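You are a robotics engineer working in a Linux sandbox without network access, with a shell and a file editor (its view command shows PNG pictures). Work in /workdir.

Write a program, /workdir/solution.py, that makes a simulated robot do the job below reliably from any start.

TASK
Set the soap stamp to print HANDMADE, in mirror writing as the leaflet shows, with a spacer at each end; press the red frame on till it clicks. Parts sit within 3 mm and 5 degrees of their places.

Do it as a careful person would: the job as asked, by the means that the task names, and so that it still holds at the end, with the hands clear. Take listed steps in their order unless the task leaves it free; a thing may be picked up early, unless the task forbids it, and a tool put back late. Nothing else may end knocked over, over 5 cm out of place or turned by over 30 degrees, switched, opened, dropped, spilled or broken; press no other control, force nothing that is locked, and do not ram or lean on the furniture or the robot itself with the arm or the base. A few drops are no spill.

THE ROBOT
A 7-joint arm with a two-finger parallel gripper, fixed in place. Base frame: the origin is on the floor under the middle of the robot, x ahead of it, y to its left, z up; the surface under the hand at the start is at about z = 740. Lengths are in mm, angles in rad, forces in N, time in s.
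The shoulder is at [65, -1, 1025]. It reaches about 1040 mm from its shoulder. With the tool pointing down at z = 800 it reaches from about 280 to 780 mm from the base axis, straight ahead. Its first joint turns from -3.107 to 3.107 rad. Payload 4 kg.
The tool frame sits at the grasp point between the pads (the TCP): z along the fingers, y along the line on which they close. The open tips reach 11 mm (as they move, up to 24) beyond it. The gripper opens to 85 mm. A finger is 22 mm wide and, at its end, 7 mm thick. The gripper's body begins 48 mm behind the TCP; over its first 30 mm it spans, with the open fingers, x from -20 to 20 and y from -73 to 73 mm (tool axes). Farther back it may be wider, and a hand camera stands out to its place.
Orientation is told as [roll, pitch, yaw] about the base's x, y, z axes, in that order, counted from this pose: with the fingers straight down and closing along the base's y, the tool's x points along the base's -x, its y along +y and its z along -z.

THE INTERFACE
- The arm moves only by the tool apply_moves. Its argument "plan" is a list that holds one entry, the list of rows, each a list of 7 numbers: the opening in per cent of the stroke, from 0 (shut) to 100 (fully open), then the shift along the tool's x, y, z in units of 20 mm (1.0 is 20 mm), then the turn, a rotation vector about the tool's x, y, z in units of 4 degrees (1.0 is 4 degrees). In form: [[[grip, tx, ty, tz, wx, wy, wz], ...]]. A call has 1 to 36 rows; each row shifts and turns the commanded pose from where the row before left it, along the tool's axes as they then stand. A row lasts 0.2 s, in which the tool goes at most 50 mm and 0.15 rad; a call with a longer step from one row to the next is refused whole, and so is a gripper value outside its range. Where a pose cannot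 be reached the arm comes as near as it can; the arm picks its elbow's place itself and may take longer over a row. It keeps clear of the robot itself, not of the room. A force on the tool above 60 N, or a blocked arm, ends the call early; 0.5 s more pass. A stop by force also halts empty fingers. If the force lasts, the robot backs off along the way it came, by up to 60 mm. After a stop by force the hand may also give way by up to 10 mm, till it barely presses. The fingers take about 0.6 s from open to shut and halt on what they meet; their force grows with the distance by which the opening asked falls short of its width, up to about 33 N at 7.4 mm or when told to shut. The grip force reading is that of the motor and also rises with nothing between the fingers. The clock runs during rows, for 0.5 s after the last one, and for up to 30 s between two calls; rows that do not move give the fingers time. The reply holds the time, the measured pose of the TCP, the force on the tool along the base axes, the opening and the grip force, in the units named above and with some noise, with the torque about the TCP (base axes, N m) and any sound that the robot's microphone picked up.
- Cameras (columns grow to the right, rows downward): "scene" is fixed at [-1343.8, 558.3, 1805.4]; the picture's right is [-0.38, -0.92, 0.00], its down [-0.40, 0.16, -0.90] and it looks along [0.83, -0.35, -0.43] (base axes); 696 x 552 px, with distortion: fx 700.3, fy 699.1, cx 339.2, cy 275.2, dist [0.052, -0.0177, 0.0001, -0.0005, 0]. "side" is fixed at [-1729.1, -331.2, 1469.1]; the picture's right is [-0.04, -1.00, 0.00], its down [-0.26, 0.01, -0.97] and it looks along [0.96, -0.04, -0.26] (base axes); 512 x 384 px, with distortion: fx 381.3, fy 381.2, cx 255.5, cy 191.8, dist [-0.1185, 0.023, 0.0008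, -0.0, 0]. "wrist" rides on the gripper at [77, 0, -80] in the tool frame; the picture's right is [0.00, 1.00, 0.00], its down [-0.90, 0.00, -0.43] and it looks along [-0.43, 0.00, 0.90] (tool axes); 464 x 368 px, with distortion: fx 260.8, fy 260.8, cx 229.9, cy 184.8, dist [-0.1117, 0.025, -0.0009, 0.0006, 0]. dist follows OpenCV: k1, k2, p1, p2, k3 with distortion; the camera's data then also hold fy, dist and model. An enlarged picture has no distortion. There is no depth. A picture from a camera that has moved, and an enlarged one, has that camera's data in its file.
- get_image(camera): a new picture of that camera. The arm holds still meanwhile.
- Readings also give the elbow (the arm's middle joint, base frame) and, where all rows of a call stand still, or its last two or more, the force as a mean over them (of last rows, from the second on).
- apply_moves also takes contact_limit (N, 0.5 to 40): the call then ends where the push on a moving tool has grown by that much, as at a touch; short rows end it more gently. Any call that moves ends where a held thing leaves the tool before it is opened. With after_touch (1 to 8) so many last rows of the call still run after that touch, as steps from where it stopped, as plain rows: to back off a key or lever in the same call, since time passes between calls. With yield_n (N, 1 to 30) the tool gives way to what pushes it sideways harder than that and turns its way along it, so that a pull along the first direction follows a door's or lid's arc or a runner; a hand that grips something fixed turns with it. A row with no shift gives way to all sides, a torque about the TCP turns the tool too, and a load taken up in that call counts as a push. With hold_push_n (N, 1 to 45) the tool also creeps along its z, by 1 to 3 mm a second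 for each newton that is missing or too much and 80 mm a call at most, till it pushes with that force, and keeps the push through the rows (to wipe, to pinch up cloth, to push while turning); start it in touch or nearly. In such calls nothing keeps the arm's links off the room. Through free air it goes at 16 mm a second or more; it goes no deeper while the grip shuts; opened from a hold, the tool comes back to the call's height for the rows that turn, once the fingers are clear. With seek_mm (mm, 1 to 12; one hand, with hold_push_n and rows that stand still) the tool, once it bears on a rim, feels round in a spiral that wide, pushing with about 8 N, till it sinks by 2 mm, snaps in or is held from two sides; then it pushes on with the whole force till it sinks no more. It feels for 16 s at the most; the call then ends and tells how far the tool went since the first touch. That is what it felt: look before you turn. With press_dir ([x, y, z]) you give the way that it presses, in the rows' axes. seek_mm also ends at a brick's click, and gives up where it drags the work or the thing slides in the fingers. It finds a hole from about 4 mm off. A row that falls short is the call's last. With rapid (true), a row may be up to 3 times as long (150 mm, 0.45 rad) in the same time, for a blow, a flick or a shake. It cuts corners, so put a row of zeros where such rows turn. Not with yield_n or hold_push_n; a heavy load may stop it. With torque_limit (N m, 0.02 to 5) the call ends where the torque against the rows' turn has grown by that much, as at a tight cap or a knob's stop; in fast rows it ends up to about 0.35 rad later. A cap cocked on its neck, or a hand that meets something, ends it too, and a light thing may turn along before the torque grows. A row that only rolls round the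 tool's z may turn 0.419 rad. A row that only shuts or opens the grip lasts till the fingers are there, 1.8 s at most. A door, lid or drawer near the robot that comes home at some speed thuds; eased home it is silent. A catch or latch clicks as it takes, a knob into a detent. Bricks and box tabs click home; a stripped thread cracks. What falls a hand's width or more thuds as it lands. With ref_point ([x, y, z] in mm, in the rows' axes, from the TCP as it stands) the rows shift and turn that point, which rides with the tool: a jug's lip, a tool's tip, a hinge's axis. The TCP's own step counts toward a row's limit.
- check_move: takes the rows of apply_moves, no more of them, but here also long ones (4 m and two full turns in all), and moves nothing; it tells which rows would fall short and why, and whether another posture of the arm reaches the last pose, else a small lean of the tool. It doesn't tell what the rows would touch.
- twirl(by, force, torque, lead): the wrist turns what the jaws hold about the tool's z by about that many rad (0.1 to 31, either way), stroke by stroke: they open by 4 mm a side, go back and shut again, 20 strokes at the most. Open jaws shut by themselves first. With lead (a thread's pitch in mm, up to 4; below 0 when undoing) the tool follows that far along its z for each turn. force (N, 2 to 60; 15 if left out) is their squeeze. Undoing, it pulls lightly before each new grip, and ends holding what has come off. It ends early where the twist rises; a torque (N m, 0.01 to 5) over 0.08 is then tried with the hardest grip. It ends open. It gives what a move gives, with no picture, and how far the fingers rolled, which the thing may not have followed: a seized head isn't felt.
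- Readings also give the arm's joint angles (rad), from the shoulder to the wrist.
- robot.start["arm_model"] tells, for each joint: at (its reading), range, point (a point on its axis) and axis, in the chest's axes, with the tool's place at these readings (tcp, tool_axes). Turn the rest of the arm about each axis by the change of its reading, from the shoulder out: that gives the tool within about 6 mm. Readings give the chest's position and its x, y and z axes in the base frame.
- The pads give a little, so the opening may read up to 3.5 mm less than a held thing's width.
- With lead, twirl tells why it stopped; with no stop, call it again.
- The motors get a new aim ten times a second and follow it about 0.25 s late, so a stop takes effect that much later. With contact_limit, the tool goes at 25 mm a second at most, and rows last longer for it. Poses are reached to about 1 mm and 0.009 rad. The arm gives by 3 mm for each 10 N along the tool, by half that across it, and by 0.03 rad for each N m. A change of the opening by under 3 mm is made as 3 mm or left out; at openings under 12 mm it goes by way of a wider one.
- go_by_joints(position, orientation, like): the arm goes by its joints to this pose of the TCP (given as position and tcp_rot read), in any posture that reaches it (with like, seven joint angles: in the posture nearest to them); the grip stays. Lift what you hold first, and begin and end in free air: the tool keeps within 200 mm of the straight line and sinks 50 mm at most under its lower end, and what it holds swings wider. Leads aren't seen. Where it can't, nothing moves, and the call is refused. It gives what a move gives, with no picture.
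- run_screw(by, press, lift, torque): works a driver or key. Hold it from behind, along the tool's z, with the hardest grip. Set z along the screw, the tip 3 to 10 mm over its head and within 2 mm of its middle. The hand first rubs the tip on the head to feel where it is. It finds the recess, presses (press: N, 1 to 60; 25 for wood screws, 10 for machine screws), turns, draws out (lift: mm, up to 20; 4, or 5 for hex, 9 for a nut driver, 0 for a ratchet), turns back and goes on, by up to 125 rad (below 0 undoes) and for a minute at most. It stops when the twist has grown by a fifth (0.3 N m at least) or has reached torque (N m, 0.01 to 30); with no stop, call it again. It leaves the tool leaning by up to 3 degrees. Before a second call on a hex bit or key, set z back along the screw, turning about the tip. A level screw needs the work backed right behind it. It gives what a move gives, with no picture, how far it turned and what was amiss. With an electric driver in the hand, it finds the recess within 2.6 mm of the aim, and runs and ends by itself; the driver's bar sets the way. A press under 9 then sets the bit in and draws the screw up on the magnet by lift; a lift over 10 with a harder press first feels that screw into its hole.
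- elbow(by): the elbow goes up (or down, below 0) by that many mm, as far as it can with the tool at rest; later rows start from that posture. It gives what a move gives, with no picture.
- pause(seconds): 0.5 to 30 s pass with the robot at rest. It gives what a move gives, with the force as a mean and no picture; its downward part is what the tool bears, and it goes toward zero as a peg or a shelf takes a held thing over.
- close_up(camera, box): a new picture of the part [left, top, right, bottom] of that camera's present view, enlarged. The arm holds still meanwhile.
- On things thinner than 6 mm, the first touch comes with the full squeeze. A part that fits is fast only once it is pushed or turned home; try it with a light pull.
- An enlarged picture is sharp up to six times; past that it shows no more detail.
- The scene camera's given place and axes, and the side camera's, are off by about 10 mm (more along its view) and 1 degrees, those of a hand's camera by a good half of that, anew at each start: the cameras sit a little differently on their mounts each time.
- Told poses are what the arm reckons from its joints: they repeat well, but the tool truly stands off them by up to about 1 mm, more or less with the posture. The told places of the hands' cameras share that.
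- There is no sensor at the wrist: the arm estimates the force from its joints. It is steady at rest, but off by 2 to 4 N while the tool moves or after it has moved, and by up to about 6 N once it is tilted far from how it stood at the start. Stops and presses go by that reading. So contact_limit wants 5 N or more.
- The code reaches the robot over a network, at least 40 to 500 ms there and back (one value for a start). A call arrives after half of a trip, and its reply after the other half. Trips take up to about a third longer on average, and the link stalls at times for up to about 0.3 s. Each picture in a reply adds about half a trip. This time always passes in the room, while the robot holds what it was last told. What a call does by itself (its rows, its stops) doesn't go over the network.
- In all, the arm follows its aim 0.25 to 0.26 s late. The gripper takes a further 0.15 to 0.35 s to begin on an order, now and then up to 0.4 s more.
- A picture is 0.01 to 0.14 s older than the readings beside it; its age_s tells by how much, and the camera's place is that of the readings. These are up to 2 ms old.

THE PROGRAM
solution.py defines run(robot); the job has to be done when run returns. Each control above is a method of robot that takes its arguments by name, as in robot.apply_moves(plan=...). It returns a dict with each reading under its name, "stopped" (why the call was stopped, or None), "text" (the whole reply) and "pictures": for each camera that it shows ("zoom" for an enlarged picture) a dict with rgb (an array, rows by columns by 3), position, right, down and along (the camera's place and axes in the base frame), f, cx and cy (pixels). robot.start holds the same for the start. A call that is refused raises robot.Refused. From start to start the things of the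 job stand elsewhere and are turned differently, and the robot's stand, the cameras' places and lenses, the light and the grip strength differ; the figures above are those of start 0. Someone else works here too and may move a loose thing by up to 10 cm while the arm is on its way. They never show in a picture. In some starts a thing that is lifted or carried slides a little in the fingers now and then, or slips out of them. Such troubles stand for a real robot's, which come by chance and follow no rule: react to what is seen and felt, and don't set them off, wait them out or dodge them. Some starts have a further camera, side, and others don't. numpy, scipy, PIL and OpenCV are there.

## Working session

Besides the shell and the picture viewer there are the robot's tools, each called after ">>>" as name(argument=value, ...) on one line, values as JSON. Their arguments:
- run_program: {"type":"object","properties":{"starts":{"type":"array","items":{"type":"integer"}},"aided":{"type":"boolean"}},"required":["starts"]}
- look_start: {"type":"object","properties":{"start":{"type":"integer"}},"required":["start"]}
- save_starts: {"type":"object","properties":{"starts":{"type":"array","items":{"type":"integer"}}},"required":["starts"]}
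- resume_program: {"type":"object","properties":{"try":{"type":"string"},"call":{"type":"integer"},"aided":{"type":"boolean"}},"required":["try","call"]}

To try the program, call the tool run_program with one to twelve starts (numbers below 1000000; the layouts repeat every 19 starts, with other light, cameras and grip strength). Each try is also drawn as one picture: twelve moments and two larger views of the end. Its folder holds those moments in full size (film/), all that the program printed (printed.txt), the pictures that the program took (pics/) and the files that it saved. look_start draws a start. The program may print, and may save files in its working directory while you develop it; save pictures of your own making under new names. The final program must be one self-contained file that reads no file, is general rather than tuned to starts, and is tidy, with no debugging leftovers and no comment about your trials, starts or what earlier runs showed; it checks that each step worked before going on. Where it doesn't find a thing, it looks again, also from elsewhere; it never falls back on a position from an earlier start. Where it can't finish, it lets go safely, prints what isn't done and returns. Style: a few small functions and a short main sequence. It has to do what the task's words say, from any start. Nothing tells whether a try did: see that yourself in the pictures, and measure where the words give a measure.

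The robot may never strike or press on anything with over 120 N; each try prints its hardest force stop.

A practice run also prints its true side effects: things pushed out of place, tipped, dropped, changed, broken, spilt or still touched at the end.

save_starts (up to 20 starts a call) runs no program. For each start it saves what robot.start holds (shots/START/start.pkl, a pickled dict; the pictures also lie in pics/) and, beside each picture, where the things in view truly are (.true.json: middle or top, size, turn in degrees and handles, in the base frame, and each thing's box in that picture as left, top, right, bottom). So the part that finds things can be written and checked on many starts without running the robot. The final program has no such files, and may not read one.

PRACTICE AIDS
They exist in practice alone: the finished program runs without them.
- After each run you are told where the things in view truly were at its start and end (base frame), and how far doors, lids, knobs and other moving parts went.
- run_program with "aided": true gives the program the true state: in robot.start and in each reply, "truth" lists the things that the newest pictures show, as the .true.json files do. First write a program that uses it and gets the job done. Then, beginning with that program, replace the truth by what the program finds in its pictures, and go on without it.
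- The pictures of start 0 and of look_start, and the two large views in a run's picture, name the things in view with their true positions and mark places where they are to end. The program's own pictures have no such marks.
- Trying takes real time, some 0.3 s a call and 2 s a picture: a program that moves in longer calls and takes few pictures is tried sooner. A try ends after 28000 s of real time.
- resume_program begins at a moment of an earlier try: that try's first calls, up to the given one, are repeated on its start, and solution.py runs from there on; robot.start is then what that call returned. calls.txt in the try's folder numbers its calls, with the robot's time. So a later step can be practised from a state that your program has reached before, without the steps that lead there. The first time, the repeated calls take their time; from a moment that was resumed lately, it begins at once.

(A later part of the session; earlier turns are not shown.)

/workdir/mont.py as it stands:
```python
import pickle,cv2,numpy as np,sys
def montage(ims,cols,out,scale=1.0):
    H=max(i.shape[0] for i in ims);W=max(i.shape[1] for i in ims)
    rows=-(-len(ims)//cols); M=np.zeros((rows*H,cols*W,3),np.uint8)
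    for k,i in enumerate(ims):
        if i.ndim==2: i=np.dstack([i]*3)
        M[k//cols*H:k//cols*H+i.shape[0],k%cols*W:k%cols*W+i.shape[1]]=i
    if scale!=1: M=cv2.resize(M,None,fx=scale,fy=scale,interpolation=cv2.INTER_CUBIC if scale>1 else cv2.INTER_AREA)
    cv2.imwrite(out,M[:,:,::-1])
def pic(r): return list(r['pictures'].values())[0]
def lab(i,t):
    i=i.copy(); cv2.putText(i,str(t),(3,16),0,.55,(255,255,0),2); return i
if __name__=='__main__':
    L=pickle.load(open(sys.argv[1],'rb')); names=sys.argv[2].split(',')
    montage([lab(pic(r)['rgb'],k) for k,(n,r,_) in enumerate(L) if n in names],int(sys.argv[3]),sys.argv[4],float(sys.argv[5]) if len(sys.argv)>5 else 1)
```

View /workdir/v/a.png

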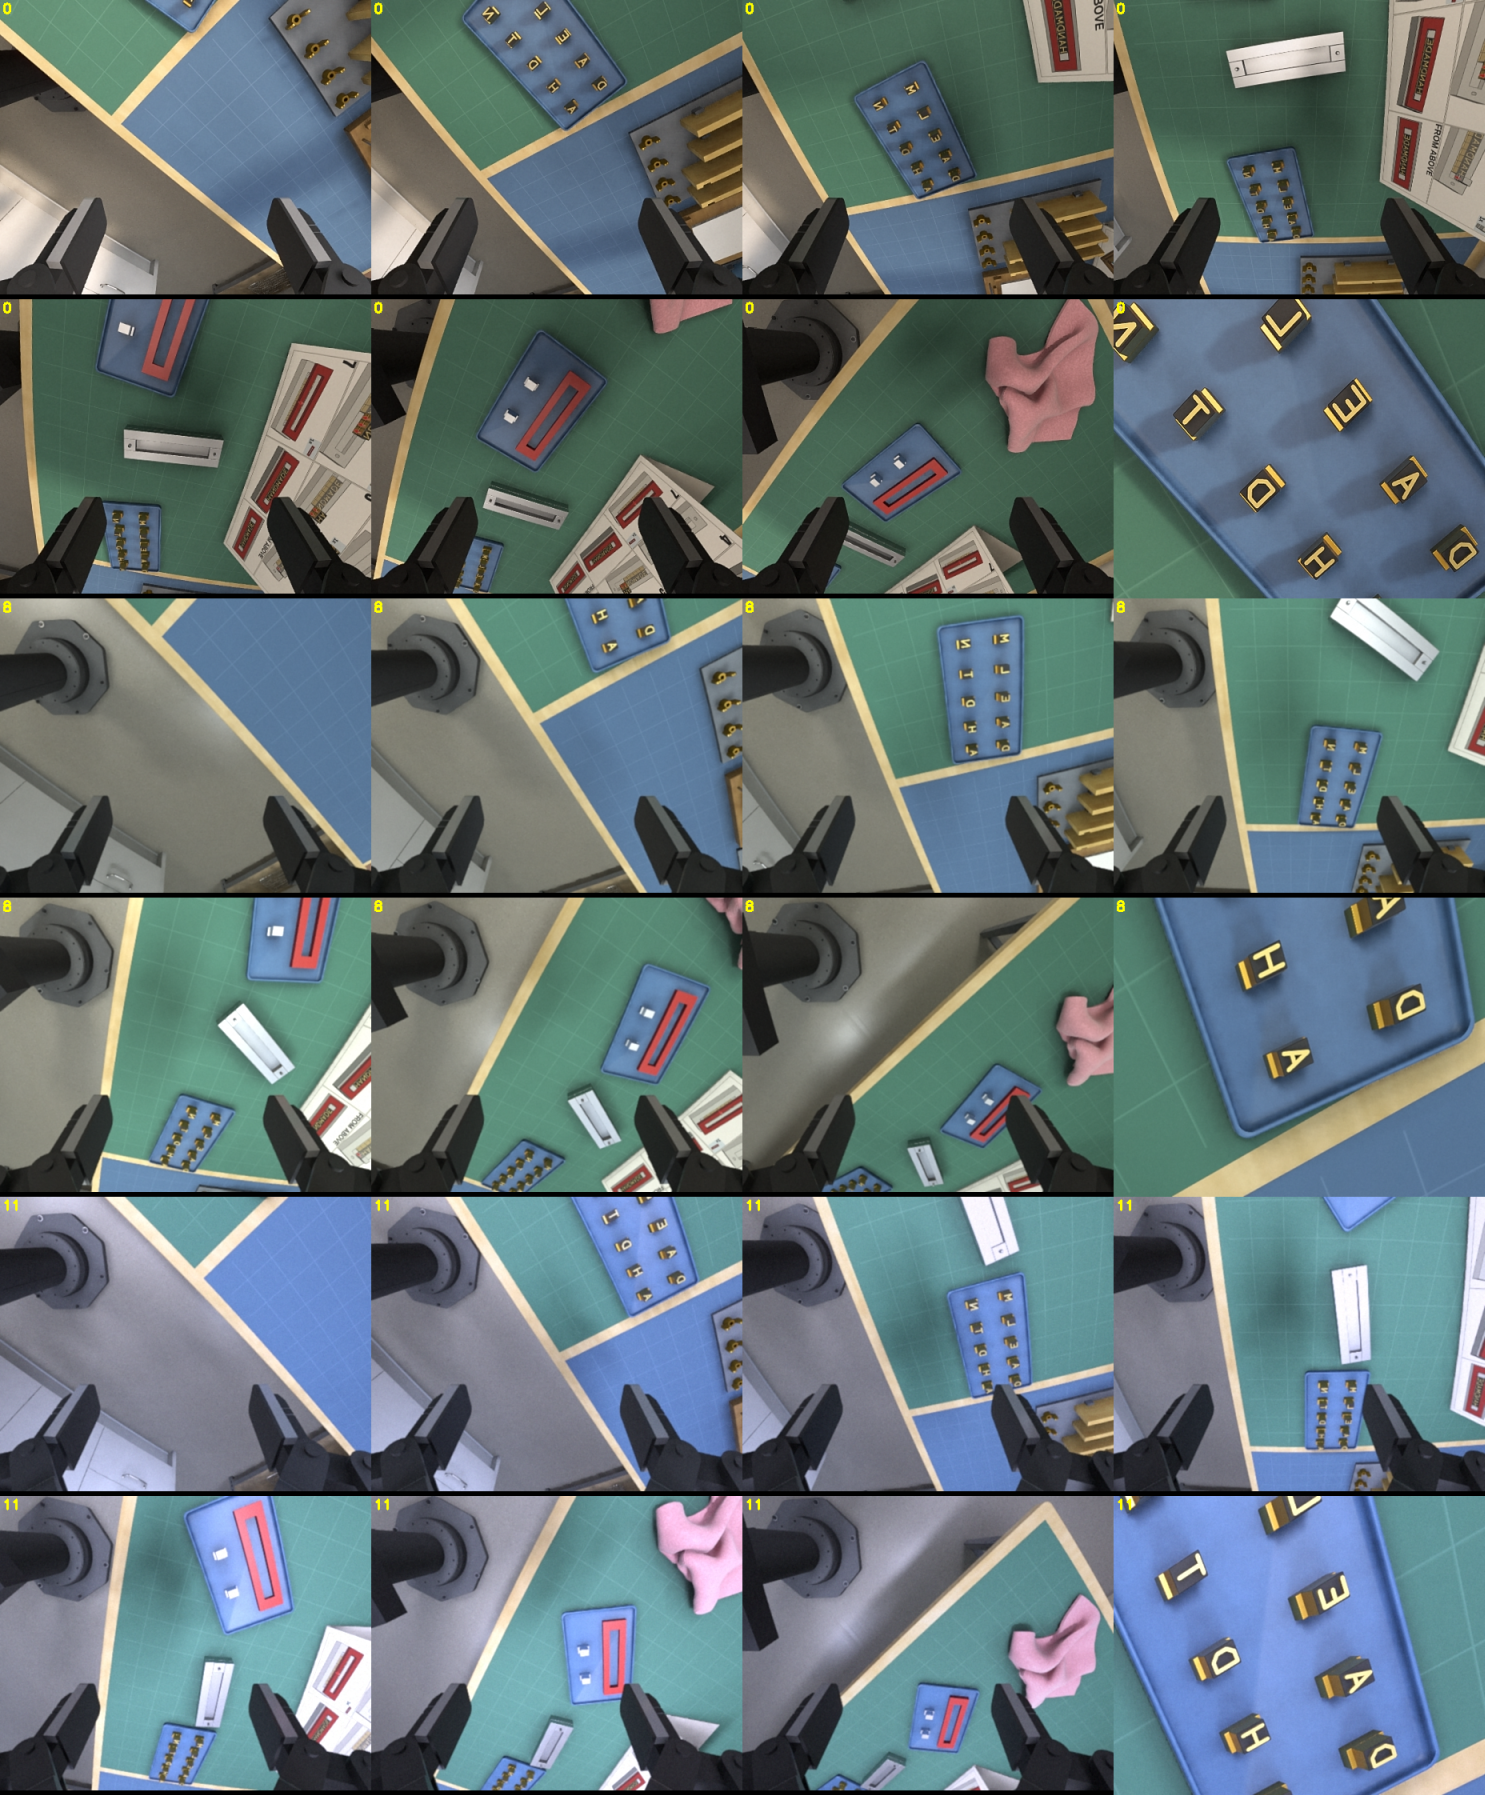

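View /workdir/v/b.png

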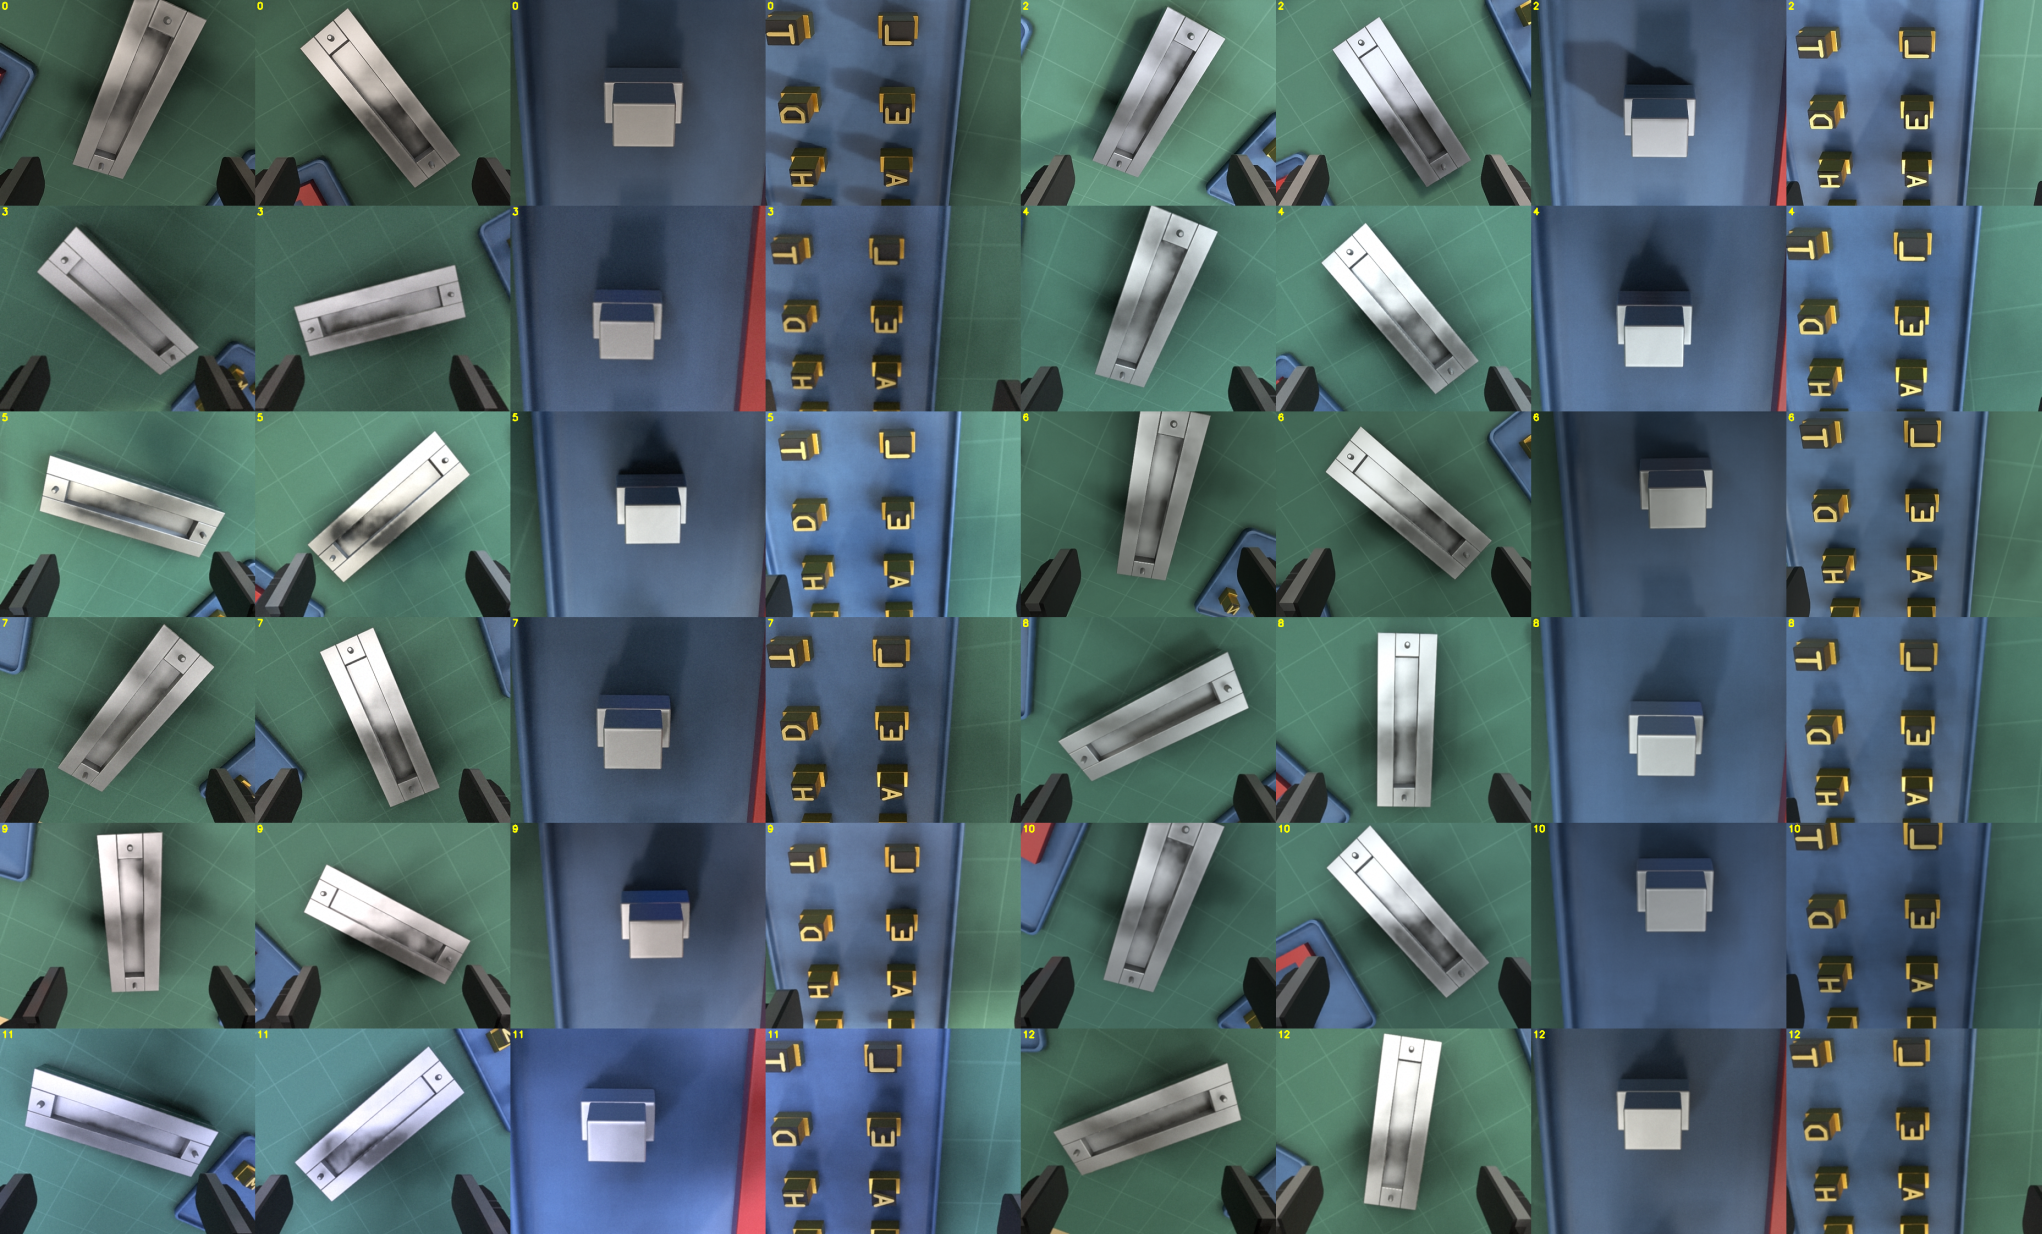

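```bash
cd /workdir && ls && cat lib0.py && cat meas.py && cat m1.py && cat m2.py
```

```text
lib0.py
m1.py
m2.py
m3.py
m4.py
meas.py
mont.py
pics
runs
shots
solution.py
start0
t1.py
v
x1.npy
import numpy as np, cv2, pickle
from scipy.spatial.transform import Rotation as Rot
R0=np.diag([-1.,1,-1])
def rot_of(rpy): return Rot.from_euler('xyz',rpy).as_matrix()@R0
def down(yaw,pitch=0): return Rot.from_euler('xyz',[0,pitch,np.radians(yaw)]).as_matrix()@R0
class Arm:
    def __init__(s,robot):
        s.r=robot; s.last=robot.start; s.p=np.array(robot.start['position'],float); s.R=rot_of(robot.start['tcp_rot']); s.g=100; s.log=[]
    def rows(s,p,R,step=40,turn=.13):
        rv=Rot.from_matrix(s.R.T@R).as_rotvec(); d=np.array(p)-s.p
        n=int(max(1,np.ceil(np.linalg.norm(d)/step),np.ceil(np.linalg.norm(rv)/turn)))
        out=[]
        for i in range(n):
            out.append([s.g,*(s.R.T@d/n/20),*(np.degrees(rv/n)/4)])
            s.R=s.R@Rot.from_rotvec(rv/n).as_matrix()
        s.p=np.array(p,float)
        return [[float(x) for x in r] for r in out]
    def go(s,p,R=None,step=40,still=1,**kw):
        rows=s.rows(p,s.R if R is None else R,step)+[[s.g,0,0,0,0,0,0]]*still
        for i in range(0,len(rows),36):
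            s.last=s.r.apply_moves(plan=[rows[i:i+36]],**kw)
        L=s.last
        er=np.degrees(Rot.from_matrix(rot_of(L['tcp_rot'])@s.R.T).as_rotvec())
        print('go',np.round(p,1),'err',np.round(np.array(L['position'])-p,1),np.round(er,2),'F',L['wrist_force'],'w',L['width'],L['gripper_force'],L['stopped'],L['time'],L['joint angles'])
        if np.linalg.norm(np.array(L['position'])-p)>4 or L['stopped']:
            print(L['text']); s.p=np.array(L['position'],float); s.R=rot_of(L['tcp_rot'])
        return L
    def pic(s,name,box=None):
        r=s.r.get_image(camera='wrist') if box is None else s.r.close_up(camera='wrist',box=[int(b) for b in box])
        s.log.append((name,r,s.last)); return r
    def at(s,name,P,w):
        """zoom round world point P, box width w px"""
        Rm=rot_of(s.last['tcp_rot']); c=np.array(s.last['position'])+Rm@[77,0,-80]
        A=Rm@np.array([[0,1,0],[-.903,0,-.43],[-.43,0,.903]]).T
        q=A.T@(np.array(P)-c); u=230+261*q[0]/q[2]; v=185+261*q[1]/q[2]; h=w*.79
        u=np.clip(u,w/2,464-w/2); v=np.clip(v,h/2,368-h/2)
        return s.pic(name,[u-w/2,v-h/2,u+w/2,v+h/2])
    def save(s): pickle.dump(s.log,open('log.pkl','wb'))
def aim(P,yaw,pitch,dist):
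    """TCP pose so that the camera looks at P from dist"""
    R=down(yaw,pitch); c=np.array(P)-dist*(R@[-.43,0,.903]); return c-R@[77,0,-80],R
import numpy as np, cv2, pickle
from scipy.spatial.transform import Rotation as Rot
from scipy.optimize import least_squares
from scipy.ndimage import map_coordinates, gaussian_filter1d
from mont import *
np.set_printoptions(precision=2,suppress=True,linewidth=200)
def rv(v): return Rot.from_rotvec(v).as_matrix()
def rz(a): return rv([0,0,a])
class V:
    def __init__(s,p):
        s.rgb=p['rgb']; s.c=np.array(p['position'],float); A=np.array([p['right'],p['down'],p['along']]).T
        u,_,v=np.linalg.svd(A); s.A=u@v; s.f=p['f']; s.cc=np.array([p['cx'],p['cy']])-.5; s.dist=p.get('dist')
        s.im=cv2.GaussianBlur(s.rgb.astype(np.float32),(0,0),.7)
    def pose(s,m): return s.c+s.A@m[:3], s.A@rv(np.radians(m[3:6]))
    def proj(s,P,m):
        c,A=s.pose(m); q=(np.asarray(P)-c)@A; x=q[...,:2]/q[...,2:]
        if s.dist is not None:
            k1,k2,p1,p2,_=s.dist; r=(x**2).sum(-1,keepdims=True); a,b=x[...,:1],x[...,1:]
            x=x*(1+k1*r+k2*r*r)+np.concatenate([2*p1*a*b+p2*(r+2*a*a),p1*(r+2*b*b)+2*p2*a*b],-1)
        return x*s.f+s.cc
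    def sample(s,uv,im=None):
        im=s.im if im is None else im
        return cv2.remap(im,uv[...,0].astype(np.float32),uv[...,1].astype(np.float32),cv2.INTER_LINEAR,borderMode=cv2.BORDER_REPLICATE)
def find(v,a,b,m,rng,n=12,im=None,sign=0):
    t=(np.arange(n)+.5)/n; P=a+(b-a)*t[:,None]
    uv=v.proj(P,m); d=v.proj(P+(b-a)*1e-3,m)-uv; d/=np.linalg.norm(d,axis=1,keepdims=True); nr=d[:,::-1]*[1,-1]
    o=np.arange(-rng,rng+.01,.5)
    S=sum(v.sample(uv[:,None]+nr[:,None]*o[None,:,None]+k*d[:,None],im) for k in (-2,0,2))/3
    g=np.gradient(S,axis=1); g=np.linalg.norm(g,axis=2) if g.ndim==3 else (g*sign if sign else abs(g))
    k=np.clip(g.argmax(1),1,len(o)-2); i=np.arange(n); y0,y1,y2=g[i,k-1],g[i,k],g[i,k+1]
    off=o[k]+.5*np.clip(.5*(y0-y2)/(y0-2*y1+y2-1e-9),-1,1)
    q=uv+nr*off[:,None]; H,W=v.rgb.shape[:2]
    ok=(q[:,0]>3)&(q[:,0]<W-4)&(q[:,1]>3)&(q[:,1]<H-4)&(uv[:,0]>0)&(uv[:,0]<W)&(uv[:,1]>0)&(uv[:,1]<H)
    return t[ok],q[ok],nr[ok]
def draw(v,segs,m,z=2):
    im=cv2.resize(v.rgb,None,fx=z,fy=z,interpolation=cv2.INTER_CUBIC)
    for a,b in segs:
        uv=(v.proj(a+(b-a)*np.linspace(0,1,20)[:,None],m)+.5)*z-.5
        cv2.polylines(im,[(uv*16).astype(np.int32)],False,(255,0,255),1,cv2.LINE_AA,4)
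    return im
def rect(l,w,z,x0=0,y0=0):
    c=np.array([[-l/2,-w/2,z],[l/2,-w/2,z],[l/2,w/2,z],[-l/2,w/2,z]])+[x0,y0,0]; return [(c[i],c[(i+1)%4]) for i in range(4)]
def place(segs,x,y,z,yaw):
    R=rz(np.radians(yaw)); return [(R@a+[x,y,z],R@b+[x,y,z]) for a,b in segs]
from meas import *
L=pickle.load(open('runs/003_start1/log.pkl','rb'))
Vs=[V(pic(r)) for n,r,l in L if n=='stampz']
for v in Vs:
    f=v.im+8; v.ch=(np.log(f[...,1])-np.log(f[...,0])).astype(np.float32)
x=np.array([5,0,0,0,0,0, 518,280,763,123,160,52.])
def model(x): return place(rect(x[10],x[11],0),*x[6:10])
for rng in (30,20,10,5,3,3):
    obs=[(i,j,*find(v,a,b,x[:6],rng,im=v.ch if rng>4 else None)) for i,v in enumerate(Vs) for j,(a,b) in enumerate(model(x))]
    def res(x,parts=False):
        M=model(x); r=[((Vs[i].proj(M[j][0]+(M[j][1]-M[j][0])*t[:,None],x[:6])-q)*nr).sum(1) for i,j,t,q,nr in obs]
        return r if parts else np.concatenate(r+[(x[10:]-[160,52])*(5 if rng>4 else .1)])
    s=least_squares(res,x,loss='soft_l1',f_scale=1); x=s.x; print(rng,x,np.median(abs(s.fun)))
print(np.array([np.median(r) if len(r) else 0 for r in res(x,True)]).reshape(-1,4))
np.save('x1.npy',x)
montage([draw(v,model(x),x[:6],1) for v in Vs],4,'v/a.png')
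from meas import *
L=pickle.load(open('runs/003_start1/log.pkl','rb'))
x=np.load('x1.npy'); m=x[:6]
def ortho(v,o,u,w,ru,rw,res,grid=1):
    a=np.arange(ru[0],ru[1],1/res); b=np.arange(rw[1],rw[0],-1/res)
    P=np.array(o)+a[None,:,None]*u+b[:,None,None]*w
    im=v.sample(v.proj(P,m),v.rgb).copy()
    im=(255*(im/255.)**.7).astype(np.uint8)
    for t in np.arange(np.ceil(ru[0]),ru[1],grid):
        k=int(round((t-ru[0])*res)); l=14 if t%5==0 else 6; im[:l,k]=(255,0,255); im[-l:,k]=(255,0,255)
        if t%5==0: cv2.putText(im,'%d'%t,(k+2,26),0,.4,(255,0,255))
    for t in np.arange(np.ceil(rw[0])+1,rw[1],grid):
        k=int(round((rw[1]-t)*res)); l=14 if t%5==0 else 6; im[k,:l]=(255,0,255); im[k,-l:]=(255,0,255)
        if t%5==0: cv2.putText(im,'%d'%t,(16,k+4),0,.4,(255,0,255))
    return im
if __name__=='__main__':
    R=rz(np.radians(x[9])); o=x[6:9]
    ims=[ortho(V(pic(L[10][1])),o,R[:,0],R[:,1],(52,82),(-15,15),20),ortho(V(pic(L[11][1])),o,R[:,0],R[:,1],(-82,-52),(-15,15),20)]
    ims+=[ortho(V(pic(L[10][1])),o+[0,0,7],R[:,0],R[:,1],(52,82),(-15,15),20)]
    ims+=[ortho(V(pic(L[10][1])),o+R[:,0]*61,R[:,1],R[:,2],(-15,15),(-20,10),20)]
    ims+=[ortho(V(pic(L[11][1])),o-R[:,0]*61,R[:,1],R[:,2],(-15,15),(-20,10),20)]
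    ims+=[ortho(V(pic(L[11][1])),o+[0,0,7],R[:,0],R[:,1],(-82,-52),(-15,15),20)]
    montage(ims,3,'v/a.png')
    ims=[]
    R=rz(np.radians(-49)); o=np.array([640.3,193.8,768])
    for k,dz in ((29,0),(29,-2),(29,-16),(23,0),(23,-2),(23,-16)):
        ims.append(ortho(V(pic(L[k][1])),o+[0,0,dz],R[:,0],R[:,1],(-15,15),(-15,15),20))
    ims.append(ortho(V(pic(L[25][1])),o-6*R[:,0],R[:,1],R[:,2],(-15,15),(-27,3),20))
    ims.append(ortho(V(pic(L[23][1])),o-6*R[:,0],R[:,1],R[:,2],(-15,15),(-27,3),20))
    R=rz(np.radians(-34)); o=np.array([390.3,424.8,765.5])
    ims.append(ortho(V(pic(L[37][1])),o-6*R[:,0],R[:,1],R[:,2],(-15,15),(-27,3),20))
    montage(ims,3,'v/b.png')
```

```bash
cd /workdir && cat solution.py | tail -80 && cat mont.py && ls runs runs/005_start0 && python3 -c "
import pickle
t=pickle.load(open('runs/005_start0/truth.pkl','rb'))
print(type(t))
import json
print(json.dumps(t,default=str)[:5000])
"; nproc; python3 -c "import cv2,scipy,numpy;print(cv2.__version__,scipy.__version__,numpy.__version__)"
```

```text
import numpy as np, cv2, pickle
from scipy.spatial.transform import Rotation as Rot
R0=np.diag([-1.,1,-1])
def rot_of(rpy): return Rot.from_euler('xyz',rpy).as_matrix()@R0
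def down(yaw,pitch=0): return Rot.from_euler('xyz',[0,pitch,np.radians(yaw)]).as_matrix()@R0
class Arm:
    def __init__(s,robot):
        s.r=robot; s.last=robot.start; s.p=np.array(robot.start['position'],float); s.R=rot_of(robot.start['tcp_rot']); s.g=100; s.log=[]
    def rows(s,p,R,step=40,turn=.13):
        rv=Rot.from_matrix(s.R.T@R).as_rotvec(); d=np.array(p)-s.p
        n=int(max(1,np.ceil(np.linalg.norm(d)/step),np.ceil(np.linalg.norm(rv)/turn)))
        out=[]
        for i in range(n):
            out.append([s.g,*(s.R.T@d/n/20),*(np.degrees(rv/n)/4)])
            s.R=s.R@Rot.from_rotvec(rv/n).as_matrix()
        s.p=np.array(p,float)
        return [[float(x) for x in r] for r in out]
    def go(s,p,R=None,step=40,still=1,**kw):
        rows=s.rows(p,s.R if R is None else R,step)+[[s.g,0,0,0,0,0,0]]*still
        for i in range(0,len(rows),36):
            s.last=s.r.apply_moves(plan=[rows[i:i+36]],**kw)
        L=s.last
        er=np.degrees(Rot.from_matrix(rot_of(L['tcp_rot'])@s.R.T).as_rotvec())
        print('go',np.round(p,1),'err',np.round(np.array(L['position'])-p,1),np.round(er,2),'F',L['wrist_force'],'w',L['width'],L['gripper_force'],L['stopped'],L['time'],L['joint angles'])
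        if np.linalg.norm(np.array(L['position'])-p)>4 or L['stopped']:
            print(L['text']); s.p=np.array(L['position'],float); s.R=rot_of(L['tcp_rot'])
        return L
    def pic(s,name,box=None):
        r=s.r.get_image(camera='wrist') if box is None else s.r.close_up(camera='wrist',box=[int(b) for b in box])
        s.log.append((name,r,s.last)); return r
    def at(s,name,P,w):
        """zoom round world point P, box width w px"""
        Rm=rot_of(s.last['tcp_rot']); c=np.array(s.last['position'])+Rm@[77,0,-80]
        A=Rm@np.array([[0,1,0],[-.903,0,-.43],[-.43,0,.903]]).T
        q=A.T@(np.array(P)-c); u=230+261*q[0]/q[2]; v=185+261*q[1]/q[2]; h=w*.79
        u=np.clip(u,w/2,464-w/2); v=np.clip(v,h/2,368-h/2)
        return s.pic(name,[u-w/2,v-h/2,u+w/2,v+h/2])
    def save(s): pickle.dump(s.log,open('log.pkl','wb'))
def aim(P,yaw,pitch,dist):
    """TCP pose so that the camera looks at P from dist"""
    R=down(yaw,pitch); c=np.array(P)-dist*(R@[-.43,0,.903]); return c-R@[77,0,-80],R
def fitreach(p,R):
    w=p-R[:,2]*309.5-[60,0,1025]; h=np.hypot(*w[:2]); m=np.sqrt(715**2-w[2]**2)
    return p-np.r_[w[:2]/h*max(0,h-m),0],R
def run(robot):
    a=Arm(robot); T={}
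    def note(r):
        for t in r.get('truth',[]): T[(t['name'],tuple(t['centre']))]=t
    note(robot.start)
    for az in (0,15,30,45,60,75,90):
        a.go([60+540*np.cos(np.radians(az)),540*np.sin(np.radians(az)),1000],down(az-90)); note(a.pic('survey'))
        if az==15:
            P=np.mean([t['centre'] for t in T.values() if 'letter' in t['name']],0)
            a.at('farlet',P,150); a.at('farlet',P,77)
    S=np.array([t['centre'] for t in T.values() if 'steel' in t['name']][0]); S[2]=764
    a.go([S[0]*.9,S[1]*.9,950],down(-45))
    for yaw,pitch,d in ((-45,0,230),(-45,-.3,200),(-105,0,190),(-135,-.25,230),(-165,.3,200),(-225,0,200),(-225,.3,230)):
        a.go(*fitreach(*aim(S,yaw,pitch,d))); note(a.at('stampz',S,290))
    a.go([S[0]*.85,S[1]*.85,950],down(-135)); note(a.pic('leaf'))
    a.go([S[0]*.85,S[1]*.85,950],down(-45,0)); note(a.pic('leaf'))
    a.go([S[0]*.85,S[1]*.85,980],down(20,-.4)); note(a.pic('leaf'))
    a.g=0; a.go([S[0]*.85,S[1]*.85,850],down(-45,0),still=3); a.at('fing',a.p-[0,0,10],100)
    a.g=100
    for nm,d,w in (('spacer',180,100),('keeper',220,260),('letter e',190,200),('letter h',190,120)):
        t=[t for t in T.values() if nm in t['name']][0]
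        a.go(*fitreach(*aim(t['centre'],t['yaw'],0,d))); note(a.at(nm,t['centre'],w))
    a.save(); pickle.dump(list(T.values()),open('truth.pkl','wb'))
    print([t for t in T.values() if 'leaflet' in t['name']])
import pickle,cv2,numpy as np,sys
def montage(ims,cols,out,scale=1.0):
    H=max(i.shape[0] for i in ims);W=max(i.shape[1] for i in ims)
    rows=-(-len(ims)//cols); M=np.zeros((rows*H,cols*W,3),np.uint8)
    for k,i in enumerate(ims):
        if i.ndim==2: i=np.dstack([i]*3)
        M[k//cols*H:k//cols*H+i.shape[0],k%cols*W:k%cols*W+i.shape[1]]=i
    if scale!=1: M=cv2.resize(M,None,fx=scale,fy=scale,interpolation=cv2.INTER_CUBIC if scale>1 else cv2.INTER_AREA)
    cv2.imwrite(out,M[:,:,::-1])
def pic(r): return list(r['pictures'].values())[0]
def lab(i,t):
    i=i.copy(); cv2.putText(i,str(t),(3,16),0,.55,(255,255,0),2); return i
if __name__=='__main__':
    L=pickle.load(open(sys.argv[1],'rb')); names=sys.argv[2].split(',')
    montage([lab(pic(r)['rgb'],k) for k,(n,r,_) in enumerate(L) if n in names],int(sys.argv[3]),sys.argv[4],float(sys.argv[5]) if len(sys.argv)>5 else 1)
runs:
002_start1
003_start1
004_start1
005_start0
005_start10
005_start11
005_start12
005_start2
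005_start3
005_start4
005_start5
005_start6
005_start7
005_start8
005_start9

runs/005_start0:
calls.txt
film
film.png
log.pkl
pics
printed.txt
solution.py
truth.pkl
<class 'list'>
[{"name": "steel stamp block", "centre": [389.0, 411.0, 755.0], "size": [160.0, 52.0, 31.0], "yaw": 54.0, "tilt": 0, "foot_top_z": [740.0, 771.0]}, {"name": "letter e block", "centre": [568.0, 228.0, 756.0], "size": [12.0, 20.0, 24.0], "yaw": -34.0, "tilt": 0, "foot_top_z": [744.0, 768.0]}, {"name": "letter d block", "centre": [538.0, 183.0, 756.0], "size": [12.0, 20.0, 24.0], "yaw": -34.0, "tilt": 0, "foot_top_z": [744.0, 768.0]}, {"name": "letter a block", "centre": [608.0, 136.0, 756.0], "size": [12.0, 20.0, 24.0], "yaw": -34.0, "tilt": 0, "foot_top_z": [744.0, 768.0]}, {"name": "letter m block", "centre": [499.0, 274.0, 756.0], "size": [12.0, 20.0, 24.0], "yaw": -34.0, "tilt": 0, "foot_top_z": [744.0, 768.0]}, {"name": "letter d block", "centre": [638.0, 181.0, 756.0], "size": [12.0, 20.0, 24.0], "yaw": -34.0, "tilt": 0, "foot_top_z": [744.0, 768.0]}, {"name": "letter n block", "centre": [469.0, 230.0, 756.0], "size": [12.0, 20.0, 24.0], "yaw": -34.0, "tilt": 0, "foot_top_z": [744.0, 768.0]}, {"name": "letter a block", "centre": [603.0, 204.0, 756.0], "size": [12.0, 20.0, 24.0], "yaw": -34.0, "tilt": 0, "foot_top_z": [744.0, 768.0]}, {"name": "letter h block", "centre": [573.0, 159.0, 756.0], "size": [12.0, 20.0, 24.0], "yaw": -34.0, "tilt": 0, "foot_top_z": [744.0, 768.0]}, {"name": "blank spacer", "centre": [167.0, 492.0, 755.0], "size": [12.0, 20.0, 22.0], "yaw": -50.0, "tilt": 0, "foot_top_z": [744.0, 765.0]}, {"name": "blank spacer", "centre": [206.0, 446.0, 755.0], "size": [12.0, 20.0, 22.0], "yaw": -50.0, "tilt": 0, "foot_top_z": [744.0, 765.0]}, {"name": "red keeper frame", "centre":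 [228.0, 505.0, 749.0], "size": [156.0, 40.0, 10.0], "yaw": -50.0, "tilt": 0, "foot_top_z": [744.0, 753.0]}, {"name": "frame tray", "centre": [209.0, 489.0, 745.0], "size": [200.0, 125.0, 11.0], "yaw": -50.0, "tilt": 0, "foot_top_z": [740.0, 751.0]}, {"name": "washcloth", "centre": [41.0, 702.0, 761.0], "corners": [[-25.0, 625.0, 758.0], [140.0, 676.0, 760.0], [127.0, 793.0, 745.0], [-83.0, 748.0, 744.0]], "top_z": 802.0, "own_corners": [[114.0, 695.0, 743.0], [9.0, 676.0, 743.0], [-89.0, 733.0, 749.0], [127.0, 793.0, 745.0]], "lies_open": 0.4}, {"name": "wing nut", "centre": [750.0, 114.0, 758.0], "size": [35.0, 17.0, 21.0], "yaw": -135.0, "tilt": 0, "foot_top_z": [748.0, 769.0]}, {"name": "wing nut", "centre": [786.0, 78.0, 758.0], "size": [35.0, 17.0, 21.0], "yaw": -135.0, "tilt": 0, "foot_top_z": [748.0, 769.0]}, {"name": "wing nut", "centre": [821.0, 43.0, 758.0], "size": [35.0, 17.0, 21.0], "yaw": -135.0, "tilt": 0, "foot_top_z": [748.0, 769.0]}, {"name": "type tray", "centre": [553.0, 205.0, 745.0], "size": [225.0, 125.0, 11.0], "yaw": -34.0, "tilt": 0, "foot_top_z": [740.0, 751.0]}, {"name": "letter t block", "centre": [503.0, 206.0, 756.0], "size": [12.0, 20.0, 24.0], "yaw": -34.0, "tilt": 0, "foot_top_z": [744.0, 768.0]}, {"name": "letter l block", "centre": [534.0, 251.0, 756.0], "size": [12.0, 20.0, 24.0], "yaw": -34.0, "tilt": 0, "foot_top_z": [744.0, 768.0]}, {"name": "leaflet", "centre": [558.0, 587.0, 873.0], "size": [420.0, 193.0, 265.0], "yaw": -38.0, "tilt": 0, "foot_top_z": [740.0, 1005.0]}]
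2
4.12.0 1.16.1 2.3.5
```

```bash
cd /workdir && python3 mont.py runs/005_start0/log.pkl survey,farlet,stampz,spacer,keeper,"letter e","letter h",fing 5 v/a.png 0.8; ls start0/pics; cat runs/004_start1/solution.py | tail -60
```

```text
000_scene.json
000_scene.png
000_side.json
000_side.png
000_wrist.json
000_wrist.png
        return [[float(x) for x in r] for r in out]
    def go(s,p,R=None,step=40,still=1,**kw):
        rows=s.rows(p,s.R if R is None else R,step)+[[s.g,0,0,0,0,0,0]]*still
        for i in range(0,len(rows),36):
            s.last=s.r.apply_moves(plan=[rows[i:i+36]],**kw)
        L=s.last
        er=np.degrees(Rot.from_matrix(rot_of(L['tcp_rot'])@s.R.T).as_rotvec())
        print('go',np.round(p,1),'err',np.round(np.array(L['position'])-p,1),np.round(er,2),'F',L['wrist_force'],'w',L['width'],L['gripper_force'],L['stopped'],L['time'],L['joint angles'])
        if np.linalg.norm(np.array(L['position'])-p)>4 or L['stopped']:
            print(L['text']); s.p=np.array(L['position'],float); s.R=rot_of(L['tcp_rot'])
        return L
    def pic(s,name,box=None):
        r=s.r.get_image(camera='wrist') if box is None else s.r.close_up(camera='wrist',box=[int(b) for b in box])
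        s.log.append((name,r,s.last)); return r
    def at(s,name,P,w):
        """zoom round world point P, box width w px"""
        Rm=rot_of(s.last['tcp_rot']); c=np.array(s.last['position'])+Rm@[77,0,-80]
        A=Rm@np.array([[0,1,0],[-.903,0,-.43],[-.43,0,.903]]).T
        q=A.T@(np.array(P)-c); u=230+261*q[0]/q[2]; v=185+261*q[1]/q[2]; h=w*.79
        u=np.clip(u,w/2,464-w/2); v=np.clip(v,h/2,368-h/2)
        return s.pic(name,[u-w/2,v-h/2,u+w/2,v+h/2])
    def save(s): pickle.dump(s.log,open('log.pkl','wb'))
def aim(P,yaw,pitch,dist):
    """TCP pose so that the camera looks at P from dist"""
    R=down(yaw,pitch); c=np.array(P)-dist*(R@[-.43,0,.903]); return c-R@[77,0,-80],R
def settle(a,p,R,n=4):
    for i in range(n):
        e=np.array(p)-a.last['position']
        print('   off',np.round(e,2))
        if i and abs(e).max()<.15: break
        a.go(a.p+e,R,still=1)
def run(robot):
    a=Arm(robot)
    sp=np.array([390.6,424.6,744]); R=down(-33)
    p=sp-R[:,0]*5.8+[0,0,12+24]
    a.g=32; a.go([450,350,900],R); a.go(p+[0,0,30],R); settle(a,p+[0,0,30],R)
    a.pic('w'); a.at('z',sp+[0,0,15],100)
    a.go(a.p-[0,0,30],R,step=10); settle(a,p,R)
    a.at('z',sp+[0,0,12],77)
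    a.g=0; a.go(a.p,R,still=3); print(a.last['text'])
    a.at('z',sp+[0,0,12],77)
    a.go(a.p+[0,0,45],R,step=15); a.at('z',a.p+R@[6,0,24],77)
    R=down(-56.55); S=np.array([517.7,280.6,764.2]); b=S+R[:,0]*52
    p=b-R[:,0]*5.8+[0,0,12+24]
    a.go(p+[0,0,25],R); settle(a,p+[0,0,25],R); a.pic('w'); a.at('z',a.p+R@[6,0,24],77); a.at('z',b,230)
    a.go(a.p-[0,0,23],R,step=10); settle(a,p+[0,0,2],R); a.pic('w'); a.at('z',a.p+R@[6,0,24],77); a.at('z',b,230)
    for d in (.2,.2,.2,-.2,-.2,-.2):
        a.go(a.p+R[:,1]*d)
    for i in range(5):
        a.go(a.p-[0,0,3],R,step=1,contact_limit=6)
        if a.last['stopped']: break
    print(a.last['text'])
    a.at('z',a.p+R@[6,0,24],77)
    a.g=27; a.go(a.p,still=2); a.at('z',a.p+R@[6,0,24],77)
    a.go(a.p+[0,0,30],step=10); a.pic('w'); a.at('z',b,100)
    # tip height at several openings
    for g in (0,18,27,50):
        a.g=g; a.go([430,300,800],R); a.go([430,300,770],R); a.go([430,300,750],R,step=1,contact_limit=6); print(a.last['text']); print(robot.pause(seconds=.5)['text']); a.go(a.p+[0,0,20])
    for t in a.log[-1][1].get('truth',[]): print(t)
    a.save()
```

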